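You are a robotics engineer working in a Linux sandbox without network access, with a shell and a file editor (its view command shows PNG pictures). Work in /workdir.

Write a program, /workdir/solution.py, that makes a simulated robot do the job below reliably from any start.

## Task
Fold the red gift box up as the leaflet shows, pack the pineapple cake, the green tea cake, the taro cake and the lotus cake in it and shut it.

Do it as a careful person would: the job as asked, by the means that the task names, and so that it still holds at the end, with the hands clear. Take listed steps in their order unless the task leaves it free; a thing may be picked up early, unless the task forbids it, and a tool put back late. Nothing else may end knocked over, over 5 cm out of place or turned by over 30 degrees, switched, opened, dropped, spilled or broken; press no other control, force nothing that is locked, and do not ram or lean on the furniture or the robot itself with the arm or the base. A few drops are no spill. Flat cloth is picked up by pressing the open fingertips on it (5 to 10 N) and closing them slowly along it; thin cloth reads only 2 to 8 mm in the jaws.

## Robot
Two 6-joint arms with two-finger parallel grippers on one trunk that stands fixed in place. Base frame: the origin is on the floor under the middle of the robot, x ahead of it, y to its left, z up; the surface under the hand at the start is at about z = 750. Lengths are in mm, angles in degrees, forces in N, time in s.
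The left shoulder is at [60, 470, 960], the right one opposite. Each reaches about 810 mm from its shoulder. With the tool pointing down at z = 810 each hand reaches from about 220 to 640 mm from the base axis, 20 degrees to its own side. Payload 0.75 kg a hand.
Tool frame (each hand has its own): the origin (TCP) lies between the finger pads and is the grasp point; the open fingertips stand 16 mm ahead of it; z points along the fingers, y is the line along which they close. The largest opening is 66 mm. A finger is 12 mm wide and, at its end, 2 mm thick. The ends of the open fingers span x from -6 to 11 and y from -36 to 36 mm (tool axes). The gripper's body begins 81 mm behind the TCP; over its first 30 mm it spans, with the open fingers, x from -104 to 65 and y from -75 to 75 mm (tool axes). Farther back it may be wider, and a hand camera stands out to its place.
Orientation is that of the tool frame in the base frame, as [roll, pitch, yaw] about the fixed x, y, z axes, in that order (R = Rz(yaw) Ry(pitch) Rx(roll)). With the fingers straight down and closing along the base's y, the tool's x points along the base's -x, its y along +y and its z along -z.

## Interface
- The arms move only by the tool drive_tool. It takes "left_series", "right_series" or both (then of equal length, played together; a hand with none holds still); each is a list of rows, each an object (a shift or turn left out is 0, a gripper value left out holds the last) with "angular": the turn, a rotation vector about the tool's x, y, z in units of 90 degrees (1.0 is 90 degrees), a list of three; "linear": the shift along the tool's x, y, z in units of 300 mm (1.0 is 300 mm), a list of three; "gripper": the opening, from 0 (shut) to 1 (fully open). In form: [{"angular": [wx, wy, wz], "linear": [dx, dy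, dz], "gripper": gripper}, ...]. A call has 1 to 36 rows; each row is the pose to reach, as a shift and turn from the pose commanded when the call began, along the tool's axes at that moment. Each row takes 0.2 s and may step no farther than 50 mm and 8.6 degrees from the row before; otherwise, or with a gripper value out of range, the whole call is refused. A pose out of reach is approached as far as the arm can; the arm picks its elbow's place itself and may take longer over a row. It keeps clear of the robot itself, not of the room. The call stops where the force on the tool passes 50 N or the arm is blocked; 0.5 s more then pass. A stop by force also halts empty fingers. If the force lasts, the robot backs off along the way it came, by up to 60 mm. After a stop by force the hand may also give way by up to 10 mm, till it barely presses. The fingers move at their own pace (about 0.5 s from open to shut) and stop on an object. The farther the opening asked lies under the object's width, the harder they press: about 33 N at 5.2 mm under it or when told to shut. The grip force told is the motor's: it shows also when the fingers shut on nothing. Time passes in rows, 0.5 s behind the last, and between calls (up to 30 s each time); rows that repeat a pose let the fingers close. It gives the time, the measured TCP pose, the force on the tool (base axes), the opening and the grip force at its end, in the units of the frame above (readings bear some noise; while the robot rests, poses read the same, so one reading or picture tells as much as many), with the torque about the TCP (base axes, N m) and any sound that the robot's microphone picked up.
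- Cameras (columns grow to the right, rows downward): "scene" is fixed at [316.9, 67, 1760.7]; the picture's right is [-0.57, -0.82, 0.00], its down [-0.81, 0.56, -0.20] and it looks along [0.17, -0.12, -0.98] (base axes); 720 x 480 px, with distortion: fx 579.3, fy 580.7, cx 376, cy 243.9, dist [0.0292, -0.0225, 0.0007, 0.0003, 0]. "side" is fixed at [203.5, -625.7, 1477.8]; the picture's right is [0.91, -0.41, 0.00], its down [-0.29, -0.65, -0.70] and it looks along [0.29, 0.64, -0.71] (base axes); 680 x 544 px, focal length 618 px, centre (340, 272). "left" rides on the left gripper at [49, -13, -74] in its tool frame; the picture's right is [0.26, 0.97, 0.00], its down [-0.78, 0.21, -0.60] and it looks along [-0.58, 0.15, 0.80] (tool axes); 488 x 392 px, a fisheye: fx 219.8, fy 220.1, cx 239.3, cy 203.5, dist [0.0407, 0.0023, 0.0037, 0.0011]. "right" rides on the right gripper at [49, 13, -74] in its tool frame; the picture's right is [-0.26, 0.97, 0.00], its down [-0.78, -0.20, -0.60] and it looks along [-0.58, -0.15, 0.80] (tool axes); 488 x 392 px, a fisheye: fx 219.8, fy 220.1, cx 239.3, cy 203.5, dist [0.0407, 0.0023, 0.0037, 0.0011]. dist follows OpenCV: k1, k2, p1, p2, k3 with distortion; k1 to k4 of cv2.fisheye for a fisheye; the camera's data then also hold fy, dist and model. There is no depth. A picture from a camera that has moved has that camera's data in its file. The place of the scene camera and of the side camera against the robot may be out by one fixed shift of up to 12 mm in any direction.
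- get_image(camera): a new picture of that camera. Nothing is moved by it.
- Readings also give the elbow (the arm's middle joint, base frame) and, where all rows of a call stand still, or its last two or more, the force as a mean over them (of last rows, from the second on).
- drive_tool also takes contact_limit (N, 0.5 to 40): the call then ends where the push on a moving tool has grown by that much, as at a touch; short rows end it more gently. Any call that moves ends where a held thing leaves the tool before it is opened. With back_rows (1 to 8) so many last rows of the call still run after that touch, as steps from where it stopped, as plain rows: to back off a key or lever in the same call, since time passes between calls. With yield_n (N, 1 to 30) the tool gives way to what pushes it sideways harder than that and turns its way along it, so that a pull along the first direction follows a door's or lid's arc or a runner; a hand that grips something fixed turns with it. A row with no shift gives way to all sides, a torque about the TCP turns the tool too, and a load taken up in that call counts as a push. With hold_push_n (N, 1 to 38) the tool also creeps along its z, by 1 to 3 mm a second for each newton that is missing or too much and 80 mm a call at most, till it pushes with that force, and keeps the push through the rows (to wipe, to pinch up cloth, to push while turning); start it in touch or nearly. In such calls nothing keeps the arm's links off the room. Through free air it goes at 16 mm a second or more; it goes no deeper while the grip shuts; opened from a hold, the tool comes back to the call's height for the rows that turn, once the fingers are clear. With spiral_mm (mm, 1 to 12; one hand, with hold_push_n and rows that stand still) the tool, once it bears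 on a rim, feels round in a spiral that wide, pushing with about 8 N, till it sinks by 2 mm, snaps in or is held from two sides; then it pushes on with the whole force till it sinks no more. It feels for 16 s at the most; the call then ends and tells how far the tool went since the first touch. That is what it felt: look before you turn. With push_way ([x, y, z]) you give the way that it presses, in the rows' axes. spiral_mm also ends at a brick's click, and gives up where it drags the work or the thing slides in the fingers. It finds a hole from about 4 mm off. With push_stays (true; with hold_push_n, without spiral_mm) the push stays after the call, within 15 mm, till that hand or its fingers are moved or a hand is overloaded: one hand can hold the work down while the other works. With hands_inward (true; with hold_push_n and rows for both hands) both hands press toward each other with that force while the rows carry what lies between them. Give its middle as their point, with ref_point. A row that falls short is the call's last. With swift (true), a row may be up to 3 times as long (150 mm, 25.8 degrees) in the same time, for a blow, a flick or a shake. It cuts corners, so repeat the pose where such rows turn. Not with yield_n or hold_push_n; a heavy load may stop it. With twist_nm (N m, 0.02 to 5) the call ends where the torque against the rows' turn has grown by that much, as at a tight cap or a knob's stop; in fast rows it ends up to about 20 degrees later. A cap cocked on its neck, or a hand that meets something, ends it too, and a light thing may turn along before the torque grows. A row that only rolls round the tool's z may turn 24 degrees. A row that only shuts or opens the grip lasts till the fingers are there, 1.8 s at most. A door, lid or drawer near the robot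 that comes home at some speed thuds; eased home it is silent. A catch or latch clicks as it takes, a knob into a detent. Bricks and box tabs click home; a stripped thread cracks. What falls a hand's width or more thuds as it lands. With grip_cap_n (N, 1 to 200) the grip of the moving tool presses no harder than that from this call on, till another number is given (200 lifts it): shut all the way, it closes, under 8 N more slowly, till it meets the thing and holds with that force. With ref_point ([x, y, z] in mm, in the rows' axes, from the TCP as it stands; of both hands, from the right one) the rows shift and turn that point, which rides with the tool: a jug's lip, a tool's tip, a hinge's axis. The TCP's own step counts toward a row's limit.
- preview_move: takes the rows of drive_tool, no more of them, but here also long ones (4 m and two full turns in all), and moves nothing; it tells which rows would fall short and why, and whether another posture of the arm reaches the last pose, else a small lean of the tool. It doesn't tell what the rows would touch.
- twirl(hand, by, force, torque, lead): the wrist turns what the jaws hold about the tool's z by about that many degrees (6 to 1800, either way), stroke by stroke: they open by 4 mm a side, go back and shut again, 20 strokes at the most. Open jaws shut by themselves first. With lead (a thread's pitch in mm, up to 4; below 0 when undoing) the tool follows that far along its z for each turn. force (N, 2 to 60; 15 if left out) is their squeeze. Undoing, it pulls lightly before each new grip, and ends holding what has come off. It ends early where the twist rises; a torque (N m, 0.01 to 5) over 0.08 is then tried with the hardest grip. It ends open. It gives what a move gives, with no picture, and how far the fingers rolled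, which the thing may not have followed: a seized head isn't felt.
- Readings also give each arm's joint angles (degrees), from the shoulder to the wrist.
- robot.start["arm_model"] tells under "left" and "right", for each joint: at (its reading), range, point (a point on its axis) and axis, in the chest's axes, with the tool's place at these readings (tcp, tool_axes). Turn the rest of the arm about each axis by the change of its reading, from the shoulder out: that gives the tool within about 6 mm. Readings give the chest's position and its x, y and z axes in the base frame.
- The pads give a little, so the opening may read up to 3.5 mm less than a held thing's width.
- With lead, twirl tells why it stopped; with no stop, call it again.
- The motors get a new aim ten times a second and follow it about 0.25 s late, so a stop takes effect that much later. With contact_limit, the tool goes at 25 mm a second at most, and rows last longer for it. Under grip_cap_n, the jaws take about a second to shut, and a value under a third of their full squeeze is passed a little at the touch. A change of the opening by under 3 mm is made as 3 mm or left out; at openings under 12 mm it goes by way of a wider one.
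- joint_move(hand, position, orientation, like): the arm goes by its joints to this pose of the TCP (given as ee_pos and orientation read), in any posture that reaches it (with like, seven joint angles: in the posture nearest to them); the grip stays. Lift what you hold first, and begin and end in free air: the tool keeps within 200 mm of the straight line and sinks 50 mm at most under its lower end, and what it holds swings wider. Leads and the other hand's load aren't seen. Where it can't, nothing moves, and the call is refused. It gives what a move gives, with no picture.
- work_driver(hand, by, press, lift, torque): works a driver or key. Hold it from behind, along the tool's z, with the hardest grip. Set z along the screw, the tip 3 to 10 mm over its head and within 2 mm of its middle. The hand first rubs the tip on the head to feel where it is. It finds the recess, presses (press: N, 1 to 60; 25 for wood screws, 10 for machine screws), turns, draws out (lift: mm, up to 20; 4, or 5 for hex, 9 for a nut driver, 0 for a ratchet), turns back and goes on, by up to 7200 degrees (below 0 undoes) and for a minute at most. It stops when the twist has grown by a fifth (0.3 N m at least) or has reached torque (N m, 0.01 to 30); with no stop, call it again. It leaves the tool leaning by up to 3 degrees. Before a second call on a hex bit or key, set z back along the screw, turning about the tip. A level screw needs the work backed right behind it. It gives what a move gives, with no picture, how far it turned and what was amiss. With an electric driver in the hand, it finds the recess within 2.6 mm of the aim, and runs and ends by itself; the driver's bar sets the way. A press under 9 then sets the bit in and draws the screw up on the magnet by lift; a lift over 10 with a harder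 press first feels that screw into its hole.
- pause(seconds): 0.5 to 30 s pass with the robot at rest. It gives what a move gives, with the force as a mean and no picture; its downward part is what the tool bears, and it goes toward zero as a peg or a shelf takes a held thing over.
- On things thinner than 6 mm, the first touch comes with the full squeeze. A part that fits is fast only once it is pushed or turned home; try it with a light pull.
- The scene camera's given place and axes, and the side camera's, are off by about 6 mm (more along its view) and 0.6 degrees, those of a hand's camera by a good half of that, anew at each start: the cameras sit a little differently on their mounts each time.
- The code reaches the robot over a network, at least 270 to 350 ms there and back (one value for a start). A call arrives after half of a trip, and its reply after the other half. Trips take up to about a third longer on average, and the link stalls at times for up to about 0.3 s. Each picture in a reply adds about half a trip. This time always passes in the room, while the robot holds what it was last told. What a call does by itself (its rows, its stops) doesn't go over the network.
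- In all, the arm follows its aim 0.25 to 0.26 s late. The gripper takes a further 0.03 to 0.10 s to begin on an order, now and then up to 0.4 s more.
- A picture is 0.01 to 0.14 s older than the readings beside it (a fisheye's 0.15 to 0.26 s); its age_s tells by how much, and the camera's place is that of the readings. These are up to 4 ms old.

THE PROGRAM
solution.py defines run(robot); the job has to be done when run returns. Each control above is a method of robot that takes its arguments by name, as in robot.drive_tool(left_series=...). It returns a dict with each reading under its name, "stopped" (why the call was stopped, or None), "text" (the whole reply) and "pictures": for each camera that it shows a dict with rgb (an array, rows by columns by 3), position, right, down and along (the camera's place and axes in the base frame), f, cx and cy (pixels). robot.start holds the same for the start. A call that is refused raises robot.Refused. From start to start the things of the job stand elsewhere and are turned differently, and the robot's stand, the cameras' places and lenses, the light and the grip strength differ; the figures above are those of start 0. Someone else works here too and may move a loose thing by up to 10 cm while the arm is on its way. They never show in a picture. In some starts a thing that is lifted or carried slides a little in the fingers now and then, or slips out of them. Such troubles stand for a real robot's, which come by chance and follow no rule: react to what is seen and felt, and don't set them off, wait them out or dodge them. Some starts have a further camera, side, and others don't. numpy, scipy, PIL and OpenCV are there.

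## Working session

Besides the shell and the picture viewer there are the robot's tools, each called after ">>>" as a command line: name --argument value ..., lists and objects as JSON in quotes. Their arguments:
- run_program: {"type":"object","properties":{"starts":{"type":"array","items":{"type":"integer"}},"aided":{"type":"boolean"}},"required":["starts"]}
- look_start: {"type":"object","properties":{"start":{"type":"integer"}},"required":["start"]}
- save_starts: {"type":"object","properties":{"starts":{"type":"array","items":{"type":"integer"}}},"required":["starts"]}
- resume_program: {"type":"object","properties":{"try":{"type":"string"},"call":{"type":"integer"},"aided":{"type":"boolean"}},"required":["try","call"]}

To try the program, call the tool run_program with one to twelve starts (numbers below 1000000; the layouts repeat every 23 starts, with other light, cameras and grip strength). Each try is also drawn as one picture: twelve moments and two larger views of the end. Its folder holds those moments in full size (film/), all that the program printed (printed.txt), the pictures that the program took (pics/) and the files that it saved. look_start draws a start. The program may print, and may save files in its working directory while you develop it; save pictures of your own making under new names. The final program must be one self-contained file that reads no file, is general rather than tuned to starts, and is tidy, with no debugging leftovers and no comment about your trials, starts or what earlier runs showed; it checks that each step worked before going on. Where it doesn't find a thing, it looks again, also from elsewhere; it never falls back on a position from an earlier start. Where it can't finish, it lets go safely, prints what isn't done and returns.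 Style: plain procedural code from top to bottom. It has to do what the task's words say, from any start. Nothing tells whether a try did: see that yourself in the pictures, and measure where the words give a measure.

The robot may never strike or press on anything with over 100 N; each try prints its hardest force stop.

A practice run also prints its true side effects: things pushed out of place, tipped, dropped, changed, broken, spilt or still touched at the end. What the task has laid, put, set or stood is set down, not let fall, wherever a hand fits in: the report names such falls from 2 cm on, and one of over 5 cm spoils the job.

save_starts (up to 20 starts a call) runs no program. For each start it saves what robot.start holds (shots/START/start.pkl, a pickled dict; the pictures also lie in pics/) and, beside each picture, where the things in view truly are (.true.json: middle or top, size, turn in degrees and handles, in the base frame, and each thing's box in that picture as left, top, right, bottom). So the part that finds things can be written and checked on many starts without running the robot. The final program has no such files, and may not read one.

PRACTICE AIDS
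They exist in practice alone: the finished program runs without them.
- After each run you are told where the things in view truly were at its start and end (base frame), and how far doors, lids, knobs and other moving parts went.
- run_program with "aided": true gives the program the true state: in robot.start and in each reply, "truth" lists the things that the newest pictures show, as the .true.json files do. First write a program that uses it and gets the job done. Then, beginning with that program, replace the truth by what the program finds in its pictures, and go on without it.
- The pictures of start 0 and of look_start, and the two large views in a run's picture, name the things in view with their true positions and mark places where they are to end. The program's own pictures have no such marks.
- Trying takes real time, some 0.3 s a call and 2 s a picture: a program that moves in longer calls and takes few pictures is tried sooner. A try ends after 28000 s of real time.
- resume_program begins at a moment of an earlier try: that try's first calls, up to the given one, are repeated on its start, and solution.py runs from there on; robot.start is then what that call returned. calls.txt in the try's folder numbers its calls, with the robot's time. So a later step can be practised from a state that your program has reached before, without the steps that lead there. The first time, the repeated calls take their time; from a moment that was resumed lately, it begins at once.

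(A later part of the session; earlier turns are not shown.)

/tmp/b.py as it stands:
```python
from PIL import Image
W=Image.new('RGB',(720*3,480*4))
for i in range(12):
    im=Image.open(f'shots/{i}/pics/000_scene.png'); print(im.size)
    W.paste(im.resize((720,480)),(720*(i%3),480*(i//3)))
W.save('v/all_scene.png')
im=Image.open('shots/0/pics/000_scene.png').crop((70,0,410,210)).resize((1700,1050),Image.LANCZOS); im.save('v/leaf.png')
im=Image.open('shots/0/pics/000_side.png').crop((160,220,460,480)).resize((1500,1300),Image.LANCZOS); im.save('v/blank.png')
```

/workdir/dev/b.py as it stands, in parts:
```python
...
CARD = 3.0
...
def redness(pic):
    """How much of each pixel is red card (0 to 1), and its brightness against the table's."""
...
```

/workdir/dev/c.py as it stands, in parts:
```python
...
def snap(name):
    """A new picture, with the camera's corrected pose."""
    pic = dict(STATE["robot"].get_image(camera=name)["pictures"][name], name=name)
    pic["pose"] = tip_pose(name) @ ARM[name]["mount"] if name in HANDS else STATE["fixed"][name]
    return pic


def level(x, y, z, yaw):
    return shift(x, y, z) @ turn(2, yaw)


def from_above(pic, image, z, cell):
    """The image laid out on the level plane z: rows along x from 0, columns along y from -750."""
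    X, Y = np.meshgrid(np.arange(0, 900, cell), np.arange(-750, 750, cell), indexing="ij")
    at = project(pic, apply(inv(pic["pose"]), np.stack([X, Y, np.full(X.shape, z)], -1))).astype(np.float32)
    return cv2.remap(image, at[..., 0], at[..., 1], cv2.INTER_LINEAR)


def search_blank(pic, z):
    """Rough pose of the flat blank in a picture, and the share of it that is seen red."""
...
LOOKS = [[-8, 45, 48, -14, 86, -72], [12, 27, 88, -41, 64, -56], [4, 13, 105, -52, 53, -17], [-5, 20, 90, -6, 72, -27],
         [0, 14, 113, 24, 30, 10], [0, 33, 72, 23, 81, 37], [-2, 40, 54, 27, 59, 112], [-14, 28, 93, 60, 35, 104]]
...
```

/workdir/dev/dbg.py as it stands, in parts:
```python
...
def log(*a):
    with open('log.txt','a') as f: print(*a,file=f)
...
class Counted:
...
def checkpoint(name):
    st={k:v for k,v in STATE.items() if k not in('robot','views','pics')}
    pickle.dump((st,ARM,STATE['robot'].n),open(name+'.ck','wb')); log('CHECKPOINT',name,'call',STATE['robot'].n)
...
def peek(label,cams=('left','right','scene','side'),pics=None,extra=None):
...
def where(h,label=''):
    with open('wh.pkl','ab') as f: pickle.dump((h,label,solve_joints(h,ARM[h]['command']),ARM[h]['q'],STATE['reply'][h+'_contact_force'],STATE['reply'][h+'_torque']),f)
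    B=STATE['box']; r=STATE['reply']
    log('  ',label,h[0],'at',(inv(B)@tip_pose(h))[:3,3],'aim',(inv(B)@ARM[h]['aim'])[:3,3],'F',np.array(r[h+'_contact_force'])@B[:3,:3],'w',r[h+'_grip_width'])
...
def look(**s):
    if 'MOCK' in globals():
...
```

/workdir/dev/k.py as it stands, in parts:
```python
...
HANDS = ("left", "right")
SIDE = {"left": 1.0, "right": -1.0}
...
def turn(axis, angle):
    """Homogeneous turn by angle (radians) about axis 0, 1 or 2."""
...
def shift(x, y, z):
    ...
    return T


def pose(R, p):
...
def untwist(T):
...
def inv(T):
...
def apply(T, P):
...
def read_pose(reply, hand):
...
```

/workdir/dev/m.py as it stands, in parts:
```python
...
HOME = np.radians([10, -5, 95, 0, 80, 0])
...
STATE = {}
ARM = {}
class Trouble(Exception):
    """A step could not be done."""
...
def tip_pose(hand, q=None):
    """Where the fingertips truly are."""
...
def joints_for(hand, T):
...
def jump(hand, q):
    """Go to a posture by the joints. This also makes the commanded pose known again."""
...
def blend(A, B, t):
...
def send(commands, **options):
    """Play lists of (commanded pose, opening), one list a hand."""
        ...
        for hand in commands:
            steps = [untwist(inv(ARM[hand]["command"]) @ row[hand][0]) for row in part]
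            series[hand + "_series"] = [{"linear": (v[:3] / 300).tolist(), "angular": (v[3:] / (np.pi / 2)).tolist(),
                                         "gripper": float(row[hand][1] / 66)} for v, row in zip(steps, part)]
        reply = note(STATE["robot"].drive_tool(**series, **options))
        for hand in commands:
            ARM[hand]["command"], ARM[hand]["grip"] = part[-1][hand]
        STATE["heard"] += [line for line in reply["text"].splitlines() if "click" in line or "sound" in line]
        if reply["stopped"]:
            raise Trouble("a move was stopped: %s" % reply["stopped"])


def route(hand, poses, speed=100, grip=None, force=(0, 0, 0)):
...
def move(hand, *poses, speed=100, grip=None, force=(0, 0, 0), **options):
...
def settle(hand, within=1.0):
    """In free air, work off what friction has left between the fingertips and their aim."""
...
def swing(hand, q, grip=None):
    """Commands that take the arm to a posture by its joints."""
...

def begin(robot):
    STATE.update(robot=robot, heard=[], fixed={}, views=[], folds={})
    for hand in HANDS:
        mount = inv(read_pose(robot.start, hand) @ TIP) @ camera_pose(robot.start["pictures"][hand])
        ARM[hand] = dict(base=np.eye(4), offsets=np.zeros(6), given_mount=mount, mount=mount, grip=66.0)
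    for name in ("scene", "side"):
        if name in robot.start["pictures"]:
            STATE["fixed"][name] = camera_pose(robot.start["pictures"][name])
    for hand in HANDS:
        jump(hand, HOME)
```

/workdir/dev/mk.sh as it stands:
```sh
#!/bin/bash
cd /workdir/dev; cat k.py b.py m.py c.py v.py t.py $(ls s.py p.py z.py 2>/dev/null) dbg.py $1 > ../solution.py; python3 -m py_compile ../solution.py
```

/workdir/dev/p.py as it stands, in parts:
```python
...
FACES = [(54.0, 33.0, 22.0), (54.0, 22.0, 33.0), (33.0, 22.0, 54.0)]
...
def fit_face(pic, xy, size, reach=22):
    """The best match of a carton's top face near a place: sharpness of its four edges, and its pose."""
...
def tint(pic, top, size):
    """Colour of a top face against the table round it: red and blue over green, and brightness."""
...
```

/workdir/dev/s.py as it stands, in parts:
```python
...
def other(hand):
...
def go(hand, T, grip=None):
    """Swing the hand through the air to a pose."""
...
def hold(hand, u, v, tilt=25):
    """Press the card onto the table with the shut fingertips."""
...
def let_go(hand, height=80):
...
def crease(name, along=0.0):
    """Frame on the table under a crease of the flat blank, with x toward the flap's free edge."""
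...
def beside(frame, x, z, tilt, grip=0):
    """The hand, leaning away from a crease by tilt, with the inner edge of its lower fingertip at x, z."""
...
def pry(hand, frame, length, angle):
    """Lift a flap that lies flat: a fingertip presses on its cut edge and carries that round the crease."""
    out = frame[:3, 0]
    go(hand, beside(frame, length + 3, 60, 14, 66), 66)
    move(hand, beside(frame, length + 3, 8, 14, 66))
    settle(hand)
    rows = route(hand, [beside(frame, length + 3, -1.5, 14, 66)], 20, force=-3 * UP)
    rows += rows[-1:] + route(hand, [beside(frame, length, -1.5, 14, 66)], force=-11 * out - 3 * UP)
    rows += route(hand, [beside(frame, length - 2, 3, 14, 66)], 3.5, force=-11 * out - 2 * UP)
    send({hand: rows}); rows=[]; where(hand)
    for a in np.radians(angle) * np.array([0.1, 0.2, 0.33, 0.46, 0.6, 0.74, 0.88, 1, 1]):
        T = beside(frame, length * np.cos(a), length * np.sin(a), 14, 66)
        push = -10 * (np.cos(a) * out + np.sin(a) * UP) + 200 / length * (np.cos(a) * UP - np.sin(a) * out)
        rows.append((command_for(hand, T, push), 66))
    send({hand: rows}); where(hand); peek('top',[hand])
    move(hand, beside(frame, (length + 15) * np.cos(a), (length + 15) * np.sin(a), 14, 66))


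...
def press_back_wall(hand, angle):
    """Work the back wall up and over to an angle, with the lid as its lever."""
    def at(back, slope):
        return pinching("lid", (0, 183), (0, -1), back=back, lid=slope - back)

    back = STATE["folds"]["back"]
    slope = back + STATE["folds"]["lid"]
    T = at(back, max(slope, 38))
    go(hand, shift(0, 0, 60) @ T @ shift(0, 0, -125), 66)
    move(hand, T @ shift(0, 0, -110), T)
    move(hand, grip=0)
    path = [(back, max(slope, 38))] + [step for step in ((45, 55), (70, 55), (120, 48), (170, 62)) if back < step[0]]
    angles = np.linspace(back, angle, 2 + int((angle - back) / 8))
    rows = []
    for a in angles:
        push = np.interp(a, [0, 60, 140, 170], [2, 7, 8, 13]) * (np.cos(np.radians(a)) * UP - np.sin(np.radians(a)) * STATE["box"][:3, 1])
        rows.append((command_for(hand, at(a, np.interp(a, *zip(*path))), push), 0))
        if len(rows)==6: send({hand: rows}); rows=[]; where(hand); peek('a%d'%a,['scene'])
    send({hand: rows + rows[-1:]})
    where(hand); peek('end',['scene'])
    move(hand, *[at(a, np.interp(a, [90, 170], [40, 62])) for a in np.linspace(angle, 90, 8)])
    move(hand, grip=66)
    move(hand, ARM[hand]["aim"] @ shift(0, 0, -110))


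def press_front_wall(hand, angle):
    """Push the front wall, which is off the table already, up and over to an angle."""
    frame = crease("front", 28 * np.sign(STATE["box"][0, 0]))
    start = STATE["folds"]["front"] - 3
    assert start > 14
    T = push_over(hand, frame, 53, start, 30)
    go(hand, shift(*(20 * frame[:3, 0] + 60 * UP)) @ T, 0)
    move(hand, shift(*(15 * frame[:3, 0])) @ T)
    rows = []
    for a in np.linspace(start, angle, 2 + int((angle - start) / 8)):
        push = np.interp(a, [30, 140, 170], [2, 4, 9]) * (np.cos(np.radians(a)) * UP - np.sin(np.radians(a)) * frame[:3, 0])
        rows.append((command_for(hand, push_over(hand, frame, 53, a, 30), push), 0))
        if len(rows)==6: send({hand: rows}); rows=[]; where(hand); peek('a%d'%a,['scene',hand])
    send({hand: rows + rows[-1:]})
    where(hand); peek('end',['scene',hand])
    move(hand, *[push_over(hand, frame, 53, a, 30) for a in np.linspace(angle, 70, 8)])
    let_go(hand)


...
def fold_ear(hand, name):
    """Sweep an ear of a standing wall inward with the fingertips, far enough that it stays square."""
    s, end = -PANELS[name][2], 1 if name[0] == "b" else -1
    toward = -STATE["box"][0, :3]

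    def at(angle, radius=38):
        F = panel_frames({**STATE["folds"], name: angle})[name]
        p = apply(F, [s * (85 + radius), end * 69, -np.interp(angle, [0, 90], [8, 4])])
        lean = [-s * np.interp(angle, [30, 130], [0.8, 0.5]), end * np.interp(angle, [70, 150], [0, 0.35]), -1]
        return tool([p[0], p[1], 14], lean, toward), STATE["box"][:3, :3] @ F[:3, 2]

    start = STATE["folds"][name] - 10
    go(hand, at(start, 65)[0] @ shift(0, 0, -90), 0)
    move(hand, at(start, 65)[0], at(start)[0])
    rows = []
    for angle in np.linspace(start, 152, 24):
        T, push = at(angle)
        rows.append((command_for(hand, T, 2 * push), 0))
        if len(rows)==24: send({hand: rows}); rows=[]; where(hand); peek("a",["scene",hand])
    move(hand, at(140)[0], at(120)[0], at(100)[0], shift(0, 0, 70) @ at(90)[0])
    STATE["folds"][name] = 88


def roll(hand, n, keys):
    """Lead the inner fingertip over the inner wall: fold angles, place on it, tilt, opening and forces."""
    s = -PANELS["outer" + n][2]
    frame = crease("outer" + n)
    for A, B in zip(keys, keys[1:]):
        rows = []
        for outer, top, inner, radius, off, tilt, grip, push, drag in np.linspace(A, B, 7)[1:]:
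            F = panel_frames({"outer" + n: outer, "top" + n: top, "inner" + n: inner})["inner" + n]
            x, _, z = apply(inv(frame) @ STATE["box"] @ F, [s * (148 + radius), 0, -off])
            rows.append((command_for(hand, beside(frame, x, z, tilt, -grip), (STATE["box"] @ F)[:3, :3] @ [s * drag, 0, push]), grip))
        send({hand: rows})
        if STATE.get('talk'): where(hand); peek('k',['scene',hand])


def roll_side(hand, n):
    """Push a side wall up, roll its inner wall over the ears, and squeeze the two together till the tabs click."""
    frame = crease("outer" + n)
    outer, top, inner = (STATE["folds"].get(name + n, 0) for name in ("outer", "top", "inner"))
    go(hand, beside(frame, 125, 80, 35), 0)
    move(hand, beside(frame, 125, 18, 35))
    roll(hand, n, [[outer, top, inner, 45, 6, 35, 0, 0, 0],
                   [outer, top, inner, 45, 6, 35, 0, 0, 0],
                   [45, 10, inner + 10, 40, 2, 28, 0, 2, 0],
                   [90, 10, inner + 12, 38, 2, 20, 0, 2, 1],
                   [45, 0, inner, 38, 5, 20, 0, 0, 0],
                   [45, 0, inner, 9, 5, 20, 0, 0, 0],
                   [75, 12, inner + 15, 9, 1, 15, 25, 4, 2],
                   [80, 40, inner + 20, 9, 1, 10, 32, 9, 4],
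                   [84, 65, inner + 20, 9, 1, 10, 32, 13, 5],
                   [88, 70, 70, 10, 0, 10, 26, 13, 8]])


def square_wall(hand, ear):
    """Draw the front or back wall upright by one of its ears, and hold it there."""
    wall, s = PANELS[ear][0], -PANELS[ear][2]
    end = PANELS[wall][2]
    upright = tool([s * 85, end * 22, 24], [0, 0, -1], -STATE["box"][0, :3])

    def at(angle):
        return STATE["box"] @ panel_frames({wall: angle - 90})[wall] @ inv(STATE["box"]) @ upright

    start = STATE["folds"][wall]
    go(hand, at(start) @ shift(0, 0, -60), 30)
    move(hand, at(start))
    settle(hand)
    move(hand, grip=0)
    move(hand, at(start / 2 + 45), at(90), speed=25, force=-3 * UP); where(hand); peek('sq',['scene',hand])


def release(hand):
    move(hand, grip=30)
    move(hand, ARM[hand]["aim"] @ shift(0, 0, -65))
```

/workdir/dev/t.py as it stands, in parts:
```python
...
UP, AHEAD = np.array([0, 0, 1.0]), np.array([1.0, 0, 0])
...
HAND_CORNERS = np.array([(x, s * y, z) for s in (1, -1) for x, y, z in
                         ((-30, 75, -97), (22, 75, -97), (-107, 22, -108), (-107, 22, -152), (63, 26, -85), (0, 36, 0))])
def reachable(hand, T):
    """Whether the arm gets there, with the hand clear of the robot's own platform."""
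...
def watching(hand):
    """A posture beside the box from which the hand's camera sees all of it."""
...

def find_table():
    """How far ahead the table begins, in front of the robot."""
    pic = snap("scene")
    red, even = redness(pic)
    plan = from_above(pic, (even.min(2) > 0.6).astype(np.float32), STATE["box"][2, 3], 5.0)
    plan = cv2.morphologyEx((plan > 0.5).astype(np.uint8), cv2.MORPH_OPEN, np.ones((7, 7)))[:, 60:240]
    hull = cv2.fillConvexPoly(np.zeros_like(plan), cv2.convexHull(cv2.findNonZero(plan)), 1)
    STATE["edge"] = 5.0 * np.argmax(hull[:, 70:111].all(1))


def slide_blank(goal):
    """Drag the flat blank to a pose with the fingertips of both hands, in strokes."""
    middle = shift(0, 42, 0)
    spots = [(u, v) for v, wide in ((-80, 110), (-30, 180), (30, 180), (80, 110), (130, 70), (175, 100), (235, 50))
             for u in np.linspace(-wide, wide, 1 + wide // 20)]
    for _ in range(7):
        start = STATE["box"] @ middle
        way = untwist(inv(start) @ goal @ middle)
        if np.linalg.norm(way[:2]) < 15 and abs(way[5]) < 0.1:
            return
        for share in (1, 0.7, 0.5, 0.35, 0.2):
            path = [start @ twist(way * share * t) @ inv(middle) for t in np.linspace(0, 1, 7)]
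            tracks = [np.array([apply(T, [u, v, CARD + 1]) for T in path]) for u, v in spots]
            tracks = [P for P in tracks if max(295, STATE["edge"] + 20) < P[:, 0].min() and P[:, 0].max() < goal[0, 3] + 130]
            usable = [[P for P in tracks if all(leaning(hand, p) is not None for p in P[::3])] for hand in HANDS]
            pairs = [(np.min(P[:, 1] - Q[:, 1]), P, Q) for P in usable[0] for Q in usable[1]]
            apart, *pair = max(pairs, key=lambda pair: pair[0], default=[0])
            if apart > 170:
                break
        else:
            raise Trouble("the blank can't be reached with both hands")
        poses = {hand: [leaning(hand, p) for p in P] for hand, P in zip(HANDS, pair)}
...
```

```bash
cd /workdir; cat runs/015_start21/log.txt | cut -c1-200 | head -30; cat runs/023_start21/log.txt | cut -c1-200 | grep -v "^   " | head -40; cat dev/geo.py; cat dev/e3.py; grep -n "e2\|survey" -l dev/e*.py
```

```text
edge 220.0
look 0.82 (0s) box [357.8  34.3 746.4] -89.5 moved [ 0.1 -0.1  0. ] 
#0 look:  | box 356 37 748 -89 t0
look 0.85 (0s) box [365.5  -7.2 746.4] -34.6 moved [-0.2 12.7 -7.7] 
#1 look:  | box 365 -5 748 -34 t0
look 0.84 (0s) box [403.6  -7.5 746.4] -23.4 moved [ 33.6  22.5 -23.4] 
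#2 look:  | box 403 -4 748 -23 t0
look 0.85 (0s) box [386.9 -26.4 746.4] -14.2 moved [ 16.9   3.6 -14.2] 
#3 look:  | box 386 -23 748 -13 t0
look 0.85 (0s) box [375.8 -28.5 746.4] -4.6 moved [ 5.8  1.5 -4.6] 
#4 look:  | box 375 -26 748 -4 t0
CHECKPOINT W call 94
#0 top: front=52 | box 380 -24 748 -3 t0
look 0.85 (0s) box [380.  -27.3 746.4] -3.5 moved [4.1 1.5 1.1] front=23
#1 look: front=23 | box 379 -25 748 -3 t0
#2 a59: front=56 | box 382 -24 748 -2 t0
#3 a106: front=103 | box 382 -24 748 -2 t0
#4 a154: fear+=-27 fear-=-27 front=147 | box 382 -24 748 -2 t0
#5 end: fear+=-77 fear-=-77 front=161 | box 383 -23 748 -2 t0
look 0.84 (0s) box [383.5 -26.4 746.4] -2.6 moved [3.5 1.1 0.9] fear+=-39 fear-=-40 front=89
#6 look: fear+=-38 fear-=-38 front=87 | box 383 -24 748 -2 t0
CHECKPOINT front call 137
#7 top: fear+=-38 fear-=-38 front=87 lid=64 tuck=8 | box 383 -27 748 -3 t0
look 0.82 (0s) box [383.6 -29.5 746.4] -3.4 moved [ 0.2 -3.1 -0.8] fear+=-39 fear-=-40 front=89 lid=27
#8 look: fear+=-38 fear-=-38 front=87 lid=27 | box 383 -26 748 -3 t0
CHECKPOINT pried call 156
#9 a39: back=29 fear+=-38 front=87 lid=25 | box 383 -26 749 -3 t1
#10 a86: back=75 fear+=-38 front=87 lid=-16 | box 383 -28 748 -2 t0
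#11 a132: back=130 fear+=-38 front=87 lid=-78 | box 383 -28 748 -3 t0
#12 end: back=159 bear+=-70 fear+=-38 front=87 lid=-98 wing+=5 wing-=5 | box 384 -30 748 -3 t0
look 0.78 (0s) box [383.8 -32.9 746.4] -3.5 moved [ 0.4 -3.4 -0.1] back=79 bear+=-35 bear-=-34 fear+=-39 fear-=-39 front=89 lid=-44
#13 look: back=79 bear+=-33 bear-=-33 fear+=-38 fear-=-38 front=87 lid=-43 | box 383 -30 748 -3 t0
CHECKPOINT up call 180
from scipy.spatial import ConvexHull
import itertools, functools
def _box(x,y,z): return np.array(list(itertools.product(x,y,z)),float)
def _solid(V):
    H=ConvexHull(V); pts=[]
    for s in H.simplices:
        for a,b in ((0,1),(1,2),(0,2)):
            pts+=list(np.linspace(V[s[a]],V[s[b]],2+int(np.linalg.norm(V[s[a]]-V[s[b]])/7)))
    return V,np.unique(H.equations.round(4),axis=0),np.unique(np.round(pts),axis=0),H
@functools.lru_cache(None)
def hand_parts(h,g):
    P={'bar':_box((-30,22),(-75,75),(-132,-97)),'d405':_box((-107,-62),(-22,22),(-152,-108)),'stem':_box((-62,-20),(-12,12),(-140,-110)),
       'fish':_box((38,63),(-14*SIDE[h]-12,-14*SIDE[h]+12),(-112,-85)),'motor':_box((-24,24),(-30,30),(-232,-130))}
    for s in (1,-1):
        P['fing%+d'%s]=np.vstack([_box(x,(s*g/2,s*(g/2+t)),(z,)) for x,t,z in (((-5.5,5.5),2,0),((-28,25),19,-58),((-25,22),24,-97))])
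    return {k:_solid(v) for k,v in P.items()}
FOREARM=_solid(_box((-22,22),(-30,30),(0,305)))
def arm_solids(h,q,g):
    T=tip_pose(h,q); out=[(k,T,s) for k,s in hand_parts(h,round(g)).items()]
    out.append(('fore',ARM[h]['base']@links(h,q+ARM[h]['offsets'])[3],FOREARM)); return out
PSOL={n:_solid(np.array([[u,v,z] for u,v in p[4] for z in (0,3)],float)) for n,p in PANELS.items()}
def box_solids(folds): return [(n,STATE['box']@F,PSOL[n]) for n,F in panel_frames(folds).items()]
PLAT=[('plat',np.eye(4),_solid(_box((100,200),(-550,550),(800,835))))]
def gap1(a,b):
    T=inv(b[1])@a[1]
    ca,cb=a[2][0].mean(0),b[2][0].mean(0)
    d=np.linalg.norm(apply(T,ca)-cb)-np.linalg.norm(a[2][0]-ca,axis=1).max()-np.linalg.norm(b[2][0]-cb,axis=1).max()
    if d>30: return d
    return min((apply(T,a[2][2])@b[2][1][:,:3].T+b[2][1][:,3]).max(1).min(),(apply(inv(T),b[2][2])@a[2][1][:,:3].T+a[2][1][:,3]).max(1).min())
def gap(A,B): return min((round(gap1(a,b)),a[0],b[0]) for a in A for b in B)
def draw(solids,eye,size=480,span=560):
    B=STATE['box']; z=-unit(eye); x=unit(np.cross(z,[0,0,1]) if abs(z[2])<.99 else [1,0,0]); V=inv(B@pose(np.c_[x,np.cross(z,x),z],[0,20,80]))
    im=np.full((size,size,3),235,np.uint8); zb=np.full((size,size),1e9); Y,X=np.mgrid[:size,:size]
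    for n,T,s in solids:
        P=apply(V@T,s[0])*size/span+[size/2,size/2,0]; col=np.array((60,60,230) if n in PANELS else (230,160,60) if n=='d405' else (60,200,60) if n=='fish' else (150,150,150))
        for tri in s[3].simplices:
            t=P[tri]; nn=np.cross(t[1]-t[0],t[2]-t[0])
            if abs(nn[2])<1e-3: continue
            m=np.zeros((size,size),np.uint8); cv2.fillConvexPoly(m,np.round(t[:,:2]).astype(np.int32),1)
            i=np.nonzero(m); d=np.clip(t[0,2]-(nn[0]*(i[1]-t[0,0])+nn[1]*(i[0]-t[0,1]))/nn[2],t[:,2].min(),t[:,2].max()); k=d<zb[i]
            zb[i[0][k],i[1][k]]=d[k]; im[i[0][k],i[1][k]]=col*(.45+.55*abs(unit(nn)@unit([.4,.6,1])))
    im[np.abs(cv2.Laplacian(np.minimum(zb,1e3),-1))>8]=0
    return im
def main(robot):
    restore(robot,'005_start21/cal')
    L=lambda u,v,z:tool([u,v,z],[.7,.2,-1],[-1,0,0])
    send({'left':swing('left',joints_for('left',L(-50,20,100)),0)})
    move('left',L(-50,20,15)); move('left',L(-50,20,6),speed=20); move('left',force=(0,0,-12)); where('left')
    h='right'
    R=lambda u,v,z,t=.7:tool([u,v,z],[0,t,-1],[1,0,0])
    v=untwist(inv(ARM[h]['command'])@R(45,-114,0)@inv(TIP)); log(STATE['robot'].preview_move(right_series=[{'linear':list(v[:3]/300),'angular':list(v[3:]/(np.pi/2))}])['text'])
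    R=lambda u,v,z,t=.7:tool([u,v,z],[0,-.1,-1],[1,0,0])
    arc=lambda a,r,t=.7:R(45,-54-r*np.cos(np.radians(a)),1.5+r*np.sin(np.radians(a)),t)
    send({h:swing(h,joints_for(h,R(45,-114,100)),0)})
    move(h,R(45,-114,8)); settle(h); move(h,R(45,-114,1.5),speed=15); where(h)
    move(h,arc(0,49),speed=15); where(h); peek('edge',['right'])
    move(h,arc(10,49),arc(20,49),speed=15); where(h); peek('20',['right'])
    move(h,arc(30,47),arc(45,43),arc(60,40),speed=30); where(h); peek('60',['right','side'])
    move(h,arc(75,40),arc(90,40),speed=30); where(h); peek('90',['side'])
    move(h,arc(60,40),arc(30,40),arc(20,65),speed=50); where(h); peek('rel',['side'])
    STATE['robot'].pause(seconds=10); peek('wait',['side'])
    move(h,arc(30,40),arc(60,40),arc(90,40),arc(120,42),speed=50); where(h); peek('120',['side'])
    move(h,arc(90,40),arc(60,40),arc(30,40),arc(20,65),speed=50); where(h); peek('rel',['side'])
    move(h,arc(30,40),arc(60,40),arc(90,40),arc(120,42),arc(140,42),arc(160,42),speed=50); where(h); peek('160',['side'])
    move(h,arc(130,42),arc(90,40),arc(60,40),arc(30,40),arc(20,65),speed=50); where(h); peek('rel',['side'])
    STATE['robot'].pause(seconds=30); peek('wait')
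dev/e2.py
```

```bash
cd /workdir; cp -r dev dev_old1; cat dev/e2.py; python3 - <<'E'
import re
def sub(f,a,b,c=1):
    s=open(f).read(); assert a in s,(f,a); open(f,'w').write(s.replace(a,b) if c==0 else s.replace(a,b,c))
sub('dev/m.py','''        if reply["stopped"]:
            raise''','''        if reply["stopped"]:
            for hand in commands:
                ARM[hand]["command"] = read_pose(reply, hand)
            raise''')
sub('dev/m.py','''def begin(robot):''','''def recover():
    """Let go, draw both hands back from whatever they touch, and take up the home posture."""
    for hand in HANDS:
        ARM[hand].update(wanted=ARM[hand]["q"], aim=tip_pose(hand), force=np.zeros(3))
    for back in (0, 70):
        for hand in HANDS:
            try:
                T = ARM[hand]["aim"]
                if T[2, 3] < 960:
                    move(hand, shift(0, 0, 2 + back / 3) @ T @ shift(0, 0, -back), grip=max(ARM[hand]["grip"], 62))
            except (Trouble, STATE["robot"].Refused):
                pass
    for hand in HANDS:
        jump(hand, HOME)
    send({hand: swing(hand, HOME, 66) for hand in HANDS}, grip_cap_n=200)


def begin(robot):''')
s=open('dev/s.py').read()
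s=re.sub(r"\n +if len\(rows\)==\d+: send.*","",s)
s=s.replace("send({hand: rows}); rows=[]; where(hand)\n    ","").replace("; where(hand); peek('top',[hand])","").replace("; where(hand); peek('sq',['scene',hand])","")
s=re.sub(r"\n +where\(hand\); peek.*","",s); s=re.sub(r"\n +if STATE.get\('talk'\).*","",s); s=s.replace("    assert start > 14\n","")
s=s.replace("    move(hand, at(140)[0]","    send({hand: rows})\n    move(hand, at(140)[0]")
a=s.index("def roll_side"); b=s.index("def square_wall")
s=s[:a]+'''def roll_side(hand, n):
    """Push a side wall up, roll its inner wall over the ears, and squeeze the two together."""
    frame = crease("outer" + n)
    outer, top, inner = (STATE["folds"].get(name + n, 0) for name in ("outer", "top", "inner"))
    go(hand, beside(frame, 125, 80, 35), 0)
    move(hand, beside(frame, 125, 18, 35))
    roll(hand, n, [[outer, top, inner, 45, 6, 35, 0, 0, 0],
                   [outer, top, inner, 45, 6, 35, 0, 0, 0],
                   [40, 10, inner + 15, 40, 2, 28, 25, 2, 0],
                   [88, 12, inner + 25, 38, 2, 20, 60, 2, 0],
                   [88, 15, 80, 38, 2, 15, 54, 2, 0],
                   [90, 20, 110, 40, 1, 10, 42, 2, 0],
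                   [90, 40, 120, 40, 0, 5, 24, 2, 2],
                   [90, 55, 120, 40, 0, 0, 12, 0, 2]])
    move(hand, grip=0)


def latch_side(hand, n):
    """Tip the squeezed side wall inward, so that its top comes down and the tabs go into the floor."""
    T, corner = ARM[hand]["aim"], crease("outer" + n) @ shift(0, 0, 54)
    path = [corner @ turn(1, -a) @ shift(-22 * np.sin(a), 0, 0) @ inv(corner) @ T for a in np.radians([0, 5, 10, 15, 20])]
    STATE["heard"] = []
    move(hand, *path, speed=20, force=-14 * UP)
    move(hand, *path[::-1], speed=50)
    release(hand, 45)


'''+s[b:]
s=s.replace('''def release(hand):
    move(hand, grip=30)''','''def release(hand, grip=30):
    move(hand, grip=grip)''')
s=s.replace('''    for A, B in zip(keys, keys[1:]):
        rows = []
''','''    rows = []
    for A, B in zip(keys, keys[1:]):
''').replace("grip))\n        send({hand: rows})","grip))\n    send({hand: rows})")
open('dev/s.py','w').write(s)
E
cat >> dev/p.py <<'E'


TINTS = {"pineapple": (0.16, -0.92), "green tea": (-0.29, -0.38), "taro": (0.16, 0.33), "lotus": (0.06, -0.045)}


def check_cake(pic, name, xy, reach=22):
    """The named cake's top face and size near a place in a picture; None if it isn't there."""
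    found = []
    for size in FACES:
        sharpness, top = fit_face(pic, xy, size, reach)
        colour = tint(pic, top, size)
        odd = np.log(complex(*colour[:2]) / complex(*TINTS[name]) + 1e-9)
        if sharpness > 0.015 and abs(odd.real) < 1.1 and abs(odd.imag) < 0.55 and colour[2] > -1.1:
            found.append((sharpness * (1 if size == FACES[0] else 0.6), top, size))
    return max(found, key=lambda face: face[0])[1:] if found else None


def spot_cakes(pics):
    """For each cake, the places where the pictures agree on a blot of its tint, the likeliest first."""
    sums, count = dict.fromkeys(TINTS, 0), 0.3
    for pic in pics:
        red, even = (from_above(pic, image, STATE["box"][2, 3] + 18, 3.0) for image in redness(pic))
        seen = even.max(2) > 0.35
        card = cv2.dilate(cv2.erode(np.uint8(red > 0.2), np.ones((4, 4))), np.ones((11, 11))) > 0
        chroma = np.log((even[..., ::2] + 0.1) / (even[..., 1:2] + 0.1)) * (seen & ~card)[..., None]
        table = [cv2.medianBlur(np.uint8(np.clip(128 + 400 * chroma[..., k], 0, 255)), 35) / 400 - 0.32 for k in (0, 1)]
        for name, colour in TINTS.items():
            share = (chroma[..., 0] - table[0] + 1j * (chroma[..., 1] - table[1])) / complex(*colour)
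            blot = np.clip(share.real - 0.7 * np.abs(share.imag), -1, 1) * (seen & ~card) * np.where(np.abs(share) < 6, 1, -1)
            sums[name] += seen * (cv2.blur(blot, (11, 11)) - 2 * np.abs(cv2.blur(blot, (35, 35))))
        count += seen
    places = {}
    for name in TINTS:
        score = cv2.GaussianBlur(sums[name] / count, (0, 0), 1.5)
        peaks = np.argwhere((score == cv2.dilate(score, np.ones((21, 21)))) & (score > 0.1))
        places[name] = [3.0 * at - [0, 750] for at in sorted(peaks, key=lambda at: -score[tuple(at)])[:4]]
    return places


def find_cakes(names):
    """Look the table over, from other places if need be, till the named cakes are found."""
    pics, missing = [], list(names)
    for waists in ((35, 0), (-20, 55), (15, 70)):
        for waist in waists:
            for hands in ([HANDS] if waist < 40 else [HANDS[:1], HANDS[1:]]):
                rows = {hand: swing(hand, np.r_[np.radians(waist) * (hand in hands), HOME[1:]], 66) for hand in HANDS}
                send({hand: rows[hand] + rows[hand][-1:] for hand in HANDS})
                pics += [snap(name) for name in hands + tuple(STATE["fixed"])]
        places = spot_cakes(pics)
        for name in list(missing):
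            for xy in places[name]:
                fits = []
                for pic in pics[::-1]:
                    fit = check_cake(pic, name, xy, 14)
                    if fit and any(fit[1] == size and abs(top[:2, 0] @ fit[0][:2, 0]) > 0.98 and
                                   np.linalg.norm((top - fit[0])[:2, 3]) < 9 for top, size in fits):
                        STATE["cakes"][name] = fit
                        missing.remove(name)
                        break
                    fits += [fit] if fit else []
                if name not in missing:
                    break
        if not missing:
            return
    raise Trouble("not found: " + ", ".join(missing))


def choose_grasp(top, size, packing):
    """The hand and the fingertips' pose on a cake; for packing upright and on its ends."""
    choices = []
    for hand in HANDS:
        for quarter in (1, 3) if packing else range(4):
            for tilt in (0,) if packing else (0, 15, -15, 30, -30, 40, -40):
                grasp = shift(0, 0, -5) @ turn(2, quarter * np.pi / 2) @ turn(1, np.radians(180 + tilt)) @ shift(0, 0, 5 if packing else 9)
                T = top @ grasp
                if (all(reachable(hand, shift(6, -6 * SIDE[hand], z) @ T) for z in (0, 45)) and reachable(hand, T @ shift(0, 0, -80))
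                        and apply(T, HAND_CORNERS[HAND_CORNERS[:, 2] < 0])[:, 2].min() > STATE["box"][2, 3] + 32):
                    q = joints_for(hand, T)
                    choices.append((abs(tilt) / 15 + quarter % 2 + abs(q[5]) / 2 - SIDE[hand] * top[1, 3] / 100, hand, grasp))
    return min(choices, key=lambda choice: choice[0])[1:] if choices else None


def pick(name, packing):
    """Go over a cake, look at it from there, and take it gently; gives the hand and its grasp."""
    for _ in range(5):
        top, size = STATE["cakes"][name]
        choice = choose_grasp(top, size, packing)
        if choice is None:
            raise Trouble("the %s cake is out of reach" % name)
        hand, grasp = choice
        above = top @ grasp @ shift(0, 0, -80)
        send({hand: swing(hand, joints_for(hand, above), 66), other(hand): swing(other(hand), HOME)})
        settle(hand, 2)
        fit = check_cake(snap(hand), name, top[:2, 3])
        if fit is None:
            find_cakes([name])
            continue
        STATE["cakes"][name] = fit
        seen = fit[0] @ turn(2, np.pi * (fit[0][:2, 0] @ top[:2, 0] < 0))
        if fit[1] == size and np.linalg.norm((seen - top)[:2, 3]) < 12 and seen[:2, 0] @ top[:2, 0] > 0.97:
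            break
    else:
        raise Trouble("the %s cake doesn't stay in its place" % name)
    move(hand, seen @ grasp @ shift(0, 0, -28))
    settle(hand)
    move(hand, seen @ grasp, speed=40)
    settle(hand)
    move(hand, grip=0, grip_cap_n=4.5)
    move(hand, shift(0, 0, 34) @ seen @ grasp, speed=60)
    if abs(STATE["reply"][hand + "_grip_width"] - np.abs(grasp[:2, 1]) @ size[:2]) > 6:
        raise Trouble("the %s cake isn't in the fingers" % name)
    return hand, grasp


def in_the_way(xy, margin=0):
    """Whether a cake there would be met by the blank on its way, or by the hands at work."""
    start, goal = (apply(T, [0, 42, 0])[:2] for T in (STATE["box"], STATE["bench"]))
    return min(np.linalg.norm(np.linspace(start, goal, 12) - xy, axis=1) - np.linspace(265, 290, 12)) < margin


def park(name):
    """Set a cake down on a free place beside the work, within easy reach."""
    hand, grasp = pick(name, False)
    start, size = ARM[hand]["aim"] @ inv(grasp), STATE["cakes"][name][1]
    others = [top[:2, 3] for key, (top, _) in STATE["cakes"].items() if key != name]
    spots = [np.array([x, SIDE[hand] * y]) for x in range(340, 521, 30) for y in range(300, 581, 35)]
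    spots = [xy for xy in spots if not in_the_way(xy, 15) and on_table(xy, 60) and all(np.linalg.norm(xy - p) > 105 for p in others)]
    for xy in sorted(spots, key=lambda xy: xy[0] + abs(xy[1])):
        for spin in np.radians([0, 30, -30, 60, -60, 90, -90, 120, -120]):
            path = [shift(*(t * (xy - start[:2, 3])), 0) @ start @ turn(2, t * spin) for t in np.linspace(0, 1, 9)]
            goal = shift(0, 0, -34) @ path[-1]
            if all(reachable(hand, T @ grasp) for T in path + [goal]) and reachable(hand, goal @ grasp @ shift(0, 0, -65)):
                move(hand, *[T @ grasp for T in path], speed=140)
                move(hand, goal @ grasp, speed=40)
                STATE["cakes"][name] = goal, size
                return release(hand, 66)
    move(hand, shift(0, 0, -34) @ start @ grasp, speed=40)
    raise Trouble("there is no free place for the %s cake" % name)


def pack(name, u, v):
    """Set a cake down on the floor of the box."""
    if choose_grasp(*STATE["cakes"][name], True) is None:
        park(name)
    hand, grasp = pick(name, True)
    size = STATE["cakes"][name][1]
    goals = [STATE["box"] @ level(u, v, CARD + size[2], yaw) @ grasp for yaw in (0, np.pi)]
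    goal = min(goals, key=lambda T: T[0, 0])
    over = shift(0, 0, 70) @ goal
    near = shift(0, SIDE[hand] * 190 - (goal - STATE["box"])[1, 3], 0)
    move(hand, *[blend(ARM[hand]["aim"], near @ shift(0, 0, 32) @ goal, 0)])
    go(hand, near @ shift(0, 0, 40) @ goal)
    move(hand, near @ over, over)
    settle(hand)
    move(hand, shift(0, 0, 26) @ goal, speed=60)
    settle(hand)
    move(hand, goal, speed=30)
    STATE["cakes"][name] = goal @ inv(grasp), size
    move(hand, grip=size[0] + 7)
    move(hand, shift(0, 0, 20) @ goal, speed=40)
    move(hand, over, near @ over)
E
python3 - <<'E'
s=open('/workdir/dev/t.py').read()
a=s.index("def find_table"); b=s.index("def slide_blank")
s=s[:a]+'''def find_table(pics):
    """Map how far each place lies inside the table's edge."""
    z = STATE["box"][2, 3]
    pale = sum(from_above(pic, np.float32(redness(pic)[1].min(2) > 0.6), z, 5.0) for pic in pics)
    plan = cv2.morphologyEx(np.uint8(pale > 1.5), cv2.MORPH_OPEN, np.ones((7, 7)))
    hull = cv2.fillConvexPoly(np.zeros_like(plan), cv2.convexHull(cv2.findNonZero(plan)), 1)
    STATE["table"] = 5.0 * cv2.distanceTransform(hull, cv2.DIST_L2, 5)


def on_table(p, margin):
    return STATE["table"][int(np.clip(p[0] / 5, 0, 179)), int(np.clip(p[1] / 5 + 150, 0, 299))] >= margin


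'''+s[b:]
s=s.replace('''if max(295, STATE["edge"] + 20) < P[:, 0].min() and P[:, 0].max() < goal[0, 3] + 130]''','''if all(295 < p[0] < max(goal[0, 3] + 160, start[0, 3] + 60) and on_table(p, 20) for p in P)]''')
open('/workdir/dev/t.py','w').write(s)
s=open('/workdir/dev/m.py').read().replace("folds={})","folds={}, cakes={})");open('/workdir/dev/m.py','w').write(s)
E
sed -i 's/ls s.py p.py z.py/ls -U s.py p.py l.py z.py/' dev/mk.sh
```

```text
def tool(p,z,x):
    z=unit(z); y=unit(np.cross(z,x)); return STATE['box']@pose(np.c_[np.cross(y,z),y,z],p)
def main(robot):
    begin(Counted(robot))
    s,STATE['box']=search_blank(snap('scene'),750); log(s,STATE['box'][:3,3])
    t=time.time(); log(survey(LOOKS),time.time()-t,STATE['box'][:3,3])
    for h in HANDS: log(np.degrees(ARM[h]['offsets']),untwist(ARM[h]['mount']@inv(ARM[h]['given_mount']))*[1,1,1,57,57,57])
    checkpoint('cal')
    for h in HANDS:
      s=SIDE[h]
      for tilt in (0.1,1):
        P=lambda u,v,z:tool([u,v,z],[s*tilt*.8,tilt*.6,-1],[-s,0,0])
        send({h:swing(h,joints_for(h,P(-40*s,0,100)),0)}); where(h)
        move(h,P(-40*s,0,12)); where(h); settle(h); where(h,'settled')
        for z in (8,5,3,1,-2,-6,-10,-15):
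            move(h,P(-40*s,0,z),speed=20); where(h)
        move(h,P(-40*s,0,20)); where(h)
        move(h,P(-40*s,0,100))
      send({h:swing(h,HOME)})
```

```bash
cd /workdir; python3 - <<'E'
s=open('dev/p.py').read()
s=s.replace('''    move(hand, *[blend(ARM[hand]["aim"], near @ shift(0, 0, 32) @ goal, 0)])
    go(hand, near @ shift(0, 0, 40) @ goal)
    move(hand, near @ over, over)
''','''    move(hand, *straight(hand, near @ shift(0, 0, 32) @ goal), near @ over, over, speed=140)
''')
s=s.replace('''def pack(name, u, v):''','''def straight(hand, T):
    """Poses on the straight line to T, turned the way round that the wrist can go."""
    ends = ARM[hand]["aim"][:3, 3], T[:3, 3]
    postures = np.linspace(ARM[hand]["wanted"], joints_for(hand, T), 9)
    return [pose(tip_pose(hand, q)[:3, :3], p) for q, p in zip(postures, np.linspace(*ends, 9))]


def pack(name, u, v):''')
s=s.replace('''        if not missing:
            return
''','''        if not missing:
            return pics
''')
open('dev/p.py','w').write(s)
E
cat > dev/z.py <<'E'


# ---------------------------------------------------------------- the job

def attempt(step, *args):
    """Do a step; where it goes wrong, let go and say so."""
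    try:
        step(*args)
        return True
    except (Trouble, STATE["robot"].Refused) as why:
        print("%s: %s" % (step.__name__, why))
        recover()
        return False


def find_blank():
    for _ in range(3):
        STATE["box"] = max((search_blank(snap(name), 750) for name in STATE["fixed"]), key=lambda found: found[0])[1]
        STATE.update(views=[], places=[])
        good = survey(LOOKS)
        if min(good[hand] for hand in HANDS) >= 4:
            return
    raise Trouble("the flat box isn't found")


def clear_bench():
    """Choose the place to work at, and set the cakes that lie in the way aside."""
    find_table(find_cakes(TINTS))
    x = next(x for x in range(350, 600, 5) if on_table((x, 0), 65))
    lid = np.sign(STATE["box"][1, 1])
    STATE["bench"] = level(x, -30 * lid, STATE["box"][2, 3], np.pi * (lid < 0))
    for _ in range(10):
        names = [name for name, (top, _) in STATE["cakes"].items() if in_the_way(top[:2, 3])]
        if not names:
            return
        name = min(names, key=lambda name: STATE["cakes"][name][0][0, 3])
        if not attempt(park, name):
            find_cakes([name])
    raise Trouble("the cakes can't be moved out of the way")


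def work_front(hand, s):
    hold(other(hand), 28 * s, 30, 40)
    if STATE["folds"].get("front", 0) < 15:
        pry(hand, crease("front", 28 * s), 53, 65)
        let_go(hand, 40)
    else:
        press_front_wall(hand, 170)
    let_go(other(hand))


def work_back(hand, s):
    if STATE["folds"].get("back", 0) + STATE["folds"].get("lid", 0) < 17:
        hold(other(hand), 0, -12, 15)
        pry(hand, crease("lid"), 151, 70)
        let_go(hand, 40)
    else:
        hold(other(hand), 40 * s, -14, 15)
        press_back_wall(hand, 172)
    let_go(other(hand))


def raise_walls():
    s = np.sign(STATE["box"][1, 1])
    behind, before = HANDS[::int(s)]
    for _ in range(5):
        attempt(work_front, before, s)
        look(**{"front": (0, 120), "fear+": (-60, 0), "fear-": (-60, 0)})
        if STATE["folds"]["front"] > 65:
            break
    else:
        raise Trouble("the front wall doesn't stay up")
    for _ in range(5):
        attempt(work_back, behind, s)
        look(**{"back": (0, 110), "lid": (-70, 60), "tuck": (-30, 40), "bear+": (-60, 0), "bear-": (-60, 0)})
        if STATE["folds"]["back"] > 62:
            break
    else:
        raise Trouble("the back wall doesn't stay up")
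    goal = level(max(400, STATE["bench"][0, 3]), 0, STATE["box"][2, 3], np.pi / 2)
    for _ in range(3):
        attempt(turn_box, before, goal)
        look()
        if np.linalg.norm(untwist(inv(goal) @ STATE["box"]) * [1, 1, 1, 100, 100, 100]) < 25:
            return
    raise Trouble("the box doesn't turn")


def work_ears(hand, names):
    hold(other(hand), -32 * SIDE[hand], 0)
    for name in names:
        fold_ear(hand, name)
    let_go(other(hand))


def fold_ears(hand, n):
    for _ in range(4):
        names = [name for name in ("fear" + n, "bear" + n) if STATE["folds"][name] < 70]
        if not names:
            return
        attempt(work_ears, hand, names)
        look(**{name: (-50, 120) for name in names}, front=(50, 100), back=(50, 100))
    raise Trouble("the ears don't stay in")


def work_side(hand, n):
    far = "+-"[n == "+"]
    if STATE["folds"].get("inner" + n, 0) < 15:
        hold(other(hand), -32 * SIDE[hand], 0)
        pry(hand, crease("inner" + n) @ shift(-3, 0, 0), 54.2, 65)
        let_go(hand, 40)
        let_go(other(hand))
        return
    if STATE["folds"].get("outer" + far, 0) > 80:
        hold(other(hand), -25 * SIDE[hand], 0, 20)
        roll_side(hand, n)
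        let_go(other(hand))
    else:
        square_wall(other(hand), "fear" + far)
        release(other(hand))
        square_wall(other(hand), "bear" + far)
        move(other(hand), force=-12 * UP)
        roll_side(hand, n)
        release(other(hand))
    send({other(hand): swing(other(hand), watching(other(hand)), 66)})
    latch_side(hand, n)
    if STATE["heard"]:
        STATE["folds"].update({"outer" + n: 90, "top" + n: 90, "inner" + n: 90, "fear" + n: 90, "bear" + n: 90})


def fold_side(hand, n):
    for _ in range(4):
        STATE["heard"] = []
        attempt(work_side, hand, n)
        if STATE["heard"]:
            return look(front=(70, 100), back=(70, 100))
        look(**{"inner" + n: (0, 60)})
    raise Trouble("a side wall doesn't click in")


def pack_cakes():
    for name, (u, v) in zip(TINTS, ((33, -17), (33, 25), (-33, -17), (-33, 25))):
        for _ in range(4):
            if attempt(pack, name, u, v):
                break
            find_cakes([name])
        else:
            raise Trouble("the %s cake isn't packed" % name)
        look()
E
cat >> dev/dbg.py <<'E'
_send0=send
def send(commands,**o):
    k=STATE.get('talk')
    if not k: return _send0(commands,**o)
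    n=max(map(len,commands.values()))
    for i in range(0,n,k):
        _send0({h:r[min(i,len(r)-1):i+k] for h,r in commands.items()},**o)
        for h in commands: where(h)
        if STATE.get('cams'): peek('t',STATE['cams'])
def traced(f,show=lambda r:''):
    def g(*a,**k):
        r=f(*a,**k); log('>',f.__name__,*[x for x in a if isinstance(x,str)],show(r),'call',STATE['robot'].n); return r
    g.__name__=f.__name__; return g
_attempt=attempt
def attempt(step,*a):
    def f(*a):
        try: step(*a)
        except Exception as e: log('TROUBLE',e,[x.name+':%d'%x.lineno for x in traceback.extract_tb(e.__traceback__)[1:]]); peek('trouble'); raise
    f.__name__=step.__name__
    checkpoint('%d'%STATE['robot'].n); log('>>',step.__name__,*[x for x in a if isinstance(x,str)])
    return _attempt(f,*a)
survey=traced(survey,str)
def cake_err(name,fit):
    t=STATE['robot'].truth.get(name+' cake')
    if not fit: return 'None'
    if not t: return str(fit[0][:2,3])
    return '%s err %s %.0f %s'%(fit[0][:2,3].round(),fit[0][:2,3]-t['centre'][:2],(np.degrees(np.arctan2(fit[0][1,0],fit[0][0,0]))-t['yaw']+90)%180-90,'' if fit[1]==FACES[0] else fit[1])
def lean(p): return {k:v for k,v in p.items() if k not in('red','even','votes')}
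_find_cakes=find_cakes
def find_cakes(names):
    t=time.process_time(); pics=_find_cakes(names)
    log('found (%.0fs, %d pics)'%(time.process_time()-t,len(pics)),*[n[0]+cake_err(n,STATE['cakes'][n]) for n in names])
    pickle.dump(([lean(p) for p in pics],STATE['box'],STATE['robot'].truth),open('over%d.pkl'%STATE['robot'].n,'wb')); return pics
_check_cake=check_cake
def check_cake(pic,name,xy,reach=22):
    r=_check_cake(pic,name,xy,reach)
    if reach==22:
        log('  near',name,cake_err(name,r)); pickle.dump((lean(pic),name,xy,STATE['box'],STATE['robot'].truth),open('near%d.pkl'%STATE['robot'].n,'wb'))
    return r
E
cat > dev/e12.py <<'E'
def main(robot):
    begin(Counted(robot))
    find_blank()
    clear_bench(); log('bench',STATE['bench'][:3,3]); checkpoint('clear')
    look()
    slide_blank(STATE['bench']); checkpoint('W')
    raise_walls()
    for h,n in zip(HANDS,'+-'): fold_ears(h,n)
    for h,n in zip(HANDS,'+-'): fold_side(h,n)
    checkpoint('built')
    pack_cakes()
    checkpoint('packed')
E
sed -i 's/; log(.CHECKPOINT.,name,.call.,STATE\[.robot.\].n)/; name.isdigit() or log("CHECKPOINT",name,"call",STATE["robot"].n)/; s/log(.>>.,step.__name__/log(">>",STATE["robot"].n,step.__name__/' dev/dbg.py
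dev/mk.sh e12.py
```

```text
(no output)
```

>>> run_program --starts '[21]' --aided true

```text
start 21: the program ran to its end; ended at 397 s after 197 calls; force stops 0; side effects: gift box is still touched; gift box lid is still touched; gift box flap is still touched; picture: runs/040_start21/film.png
truly, at the start (base frame, mm): red gift box middle [356.0, 37.0, 748.0], turned -89.0 degrees; pineapple cake middle [311.0, 292.0, 757.0], turned -75.0 degrees; red gift box inside top [360.0, 37.0, 749.0], turned -89.0 degrees; green tea cake middle [508.0, 267.0, 757.0], turned 103.0 degrees; taro cake middle [426.0, -216.0, 757.0], turned -149.0 degrees; lotus cake middle [440.0, -312.0, 757.0], turned -125.0 degrees; red gift box right inner wall middle [360.0, -137.0, 748.0], turned to 0.0 degrees (shut 90.0, open 0.0); red gift box right wall top middle [359.0, -108.0, 748.0], turned to 0.0 degrees (shut 90.0, open 0.0); red gift box right outer wall middle [359.0, -78.0, 748.0], turned to -0.0 degrees (shut 90.0, open 0.0); red gift box right front ear middle [280.0, -73.0, 748.0], turned to -0.0 degrees (shut 90.0, open 0.0); red gift box right back ear middle [438.0, -70.0, 748.0], turned to 0.0 degrees (shut 90.0, open 0.0); red gift box front wall middle [276.0, 35.0, 748.0], turned to 0.0 degrees (shut 90.0, open 0.0); red gift box left front ear middle [275.0, 144.0, 748.0], turned to -0.0 degrees (shut 90.0, open 0.0); red gift box left outer wall middle [354.0, 152.0, 748.0], turned to -0.0 degrees (shut 90.0, open 0.0); red gift box left wall top middle [353.0, 182.0, 748.0], turned to 0.0 degrees (shut 90.0, open 0.0); red gift box left inner wall middle [353.0, 211.0, 748.0], turned to 0.0 degrees (shut 90.0, open 0.0)
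truly, at the end (base frame, mm): red gift box middle [360.0, -27.0, 748.0], turned -2.0 degrees; pineapple cake middle [334.0, 336.0, 757.0], turned -75.0 degrees; red gift box inside top [361.0, -23.0, 749.0], turned -2.0 degrees; green tea cake middle [454.0, 339.0, 757.0], turned 103.0 degrees; taro cake middle [343.0, -369.0, 757.0], turned -148.0 degrees; lotus cake middle [440.0, -312.0, 757.0], turned -125.0 degrees; red gift box tuck flap middle [366.0, 97.0, 884.0], turned to -38.9 degrees (shut 90.0, open 0.0); red gift box lid middle [365.0, 80.0, 815.0], turned to 72.4 degrees (shut 90.0, open 0.0); red gift box front wall middle [358.0, -85.0, 774.0], turned to 79.8 degrees (shut 90.0, open 0.0); red gift box right outer wall middle [475.0, -31.0, 748.0], turned to 0.4 degrees (shut 90.0, open 0.0); red gift box right front ear middle [462.0, -102.0, 770.0], turned to -33.6 degrees (shut 90.0, open 0.0); red gift box right lid wing middle [461.0, 76.0, 816.0], turned to 0.0 degrees (shut 90.0, open 0.0); red gift box right wall top middle [505.0, -33.0, 748.0], turned to 0.0 degrees (shut 90.0, open 0.0); red gift box back wall middle [364.0, 53.0, 755.0], turned to 15.8 degrees (shut 90.0, open 0.0); red gift box left lid wing middle [269.0, 84.0, 816.0], turned to 0.0 degrees (shut 90.0, open 0.0); red gift box right back ear middle [472.0, 47.0, 755.0], turned to 0.3 degrees (shut 90.0, open 0.0)
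truly, parts that move: red gift box right inner wall turns from 90 (shut) to 0 (open) degrees: 0 at the start, 0 to 0 on the way, 0 at the end; red gift box right wall top turns from 90 (shut) to 0 (open) degrees: 0 at the start, 0 to 0 on the way, 0 at the end; red gift box right outer wall turns from 90 (shut) to 0 (open) degrees: -0 at the start, -0 to 0.9 on the way, 0.4 at the end; red gift box right front ear turns from 90 (shut) to 0 (open) degrees: -0 at the start, -56.5 to -0 on the way, -33.6 at the end; red gift box right back ear turns from 90 (shut) to 0 (open) degrees: 0 at the start, 0 to 0.3 on the way, 0.3 at the end; red gift box front wall turns from 90 (shut) to 0 (open) degrees: 0 at the start, 0 to 155.6 on the way, 79.8 at the end; red gift box left front ear turns from 90 (shut) to 0 (open) degrees: -0 at the start, -56.5 to -0 on the way, -33.6 at the end; red gift box left outer wall turns from 90 (shut) to 0 (open) degrees: -0 at the start, -0 to 0.6 on the way, 0.4 at the end
EXC
```

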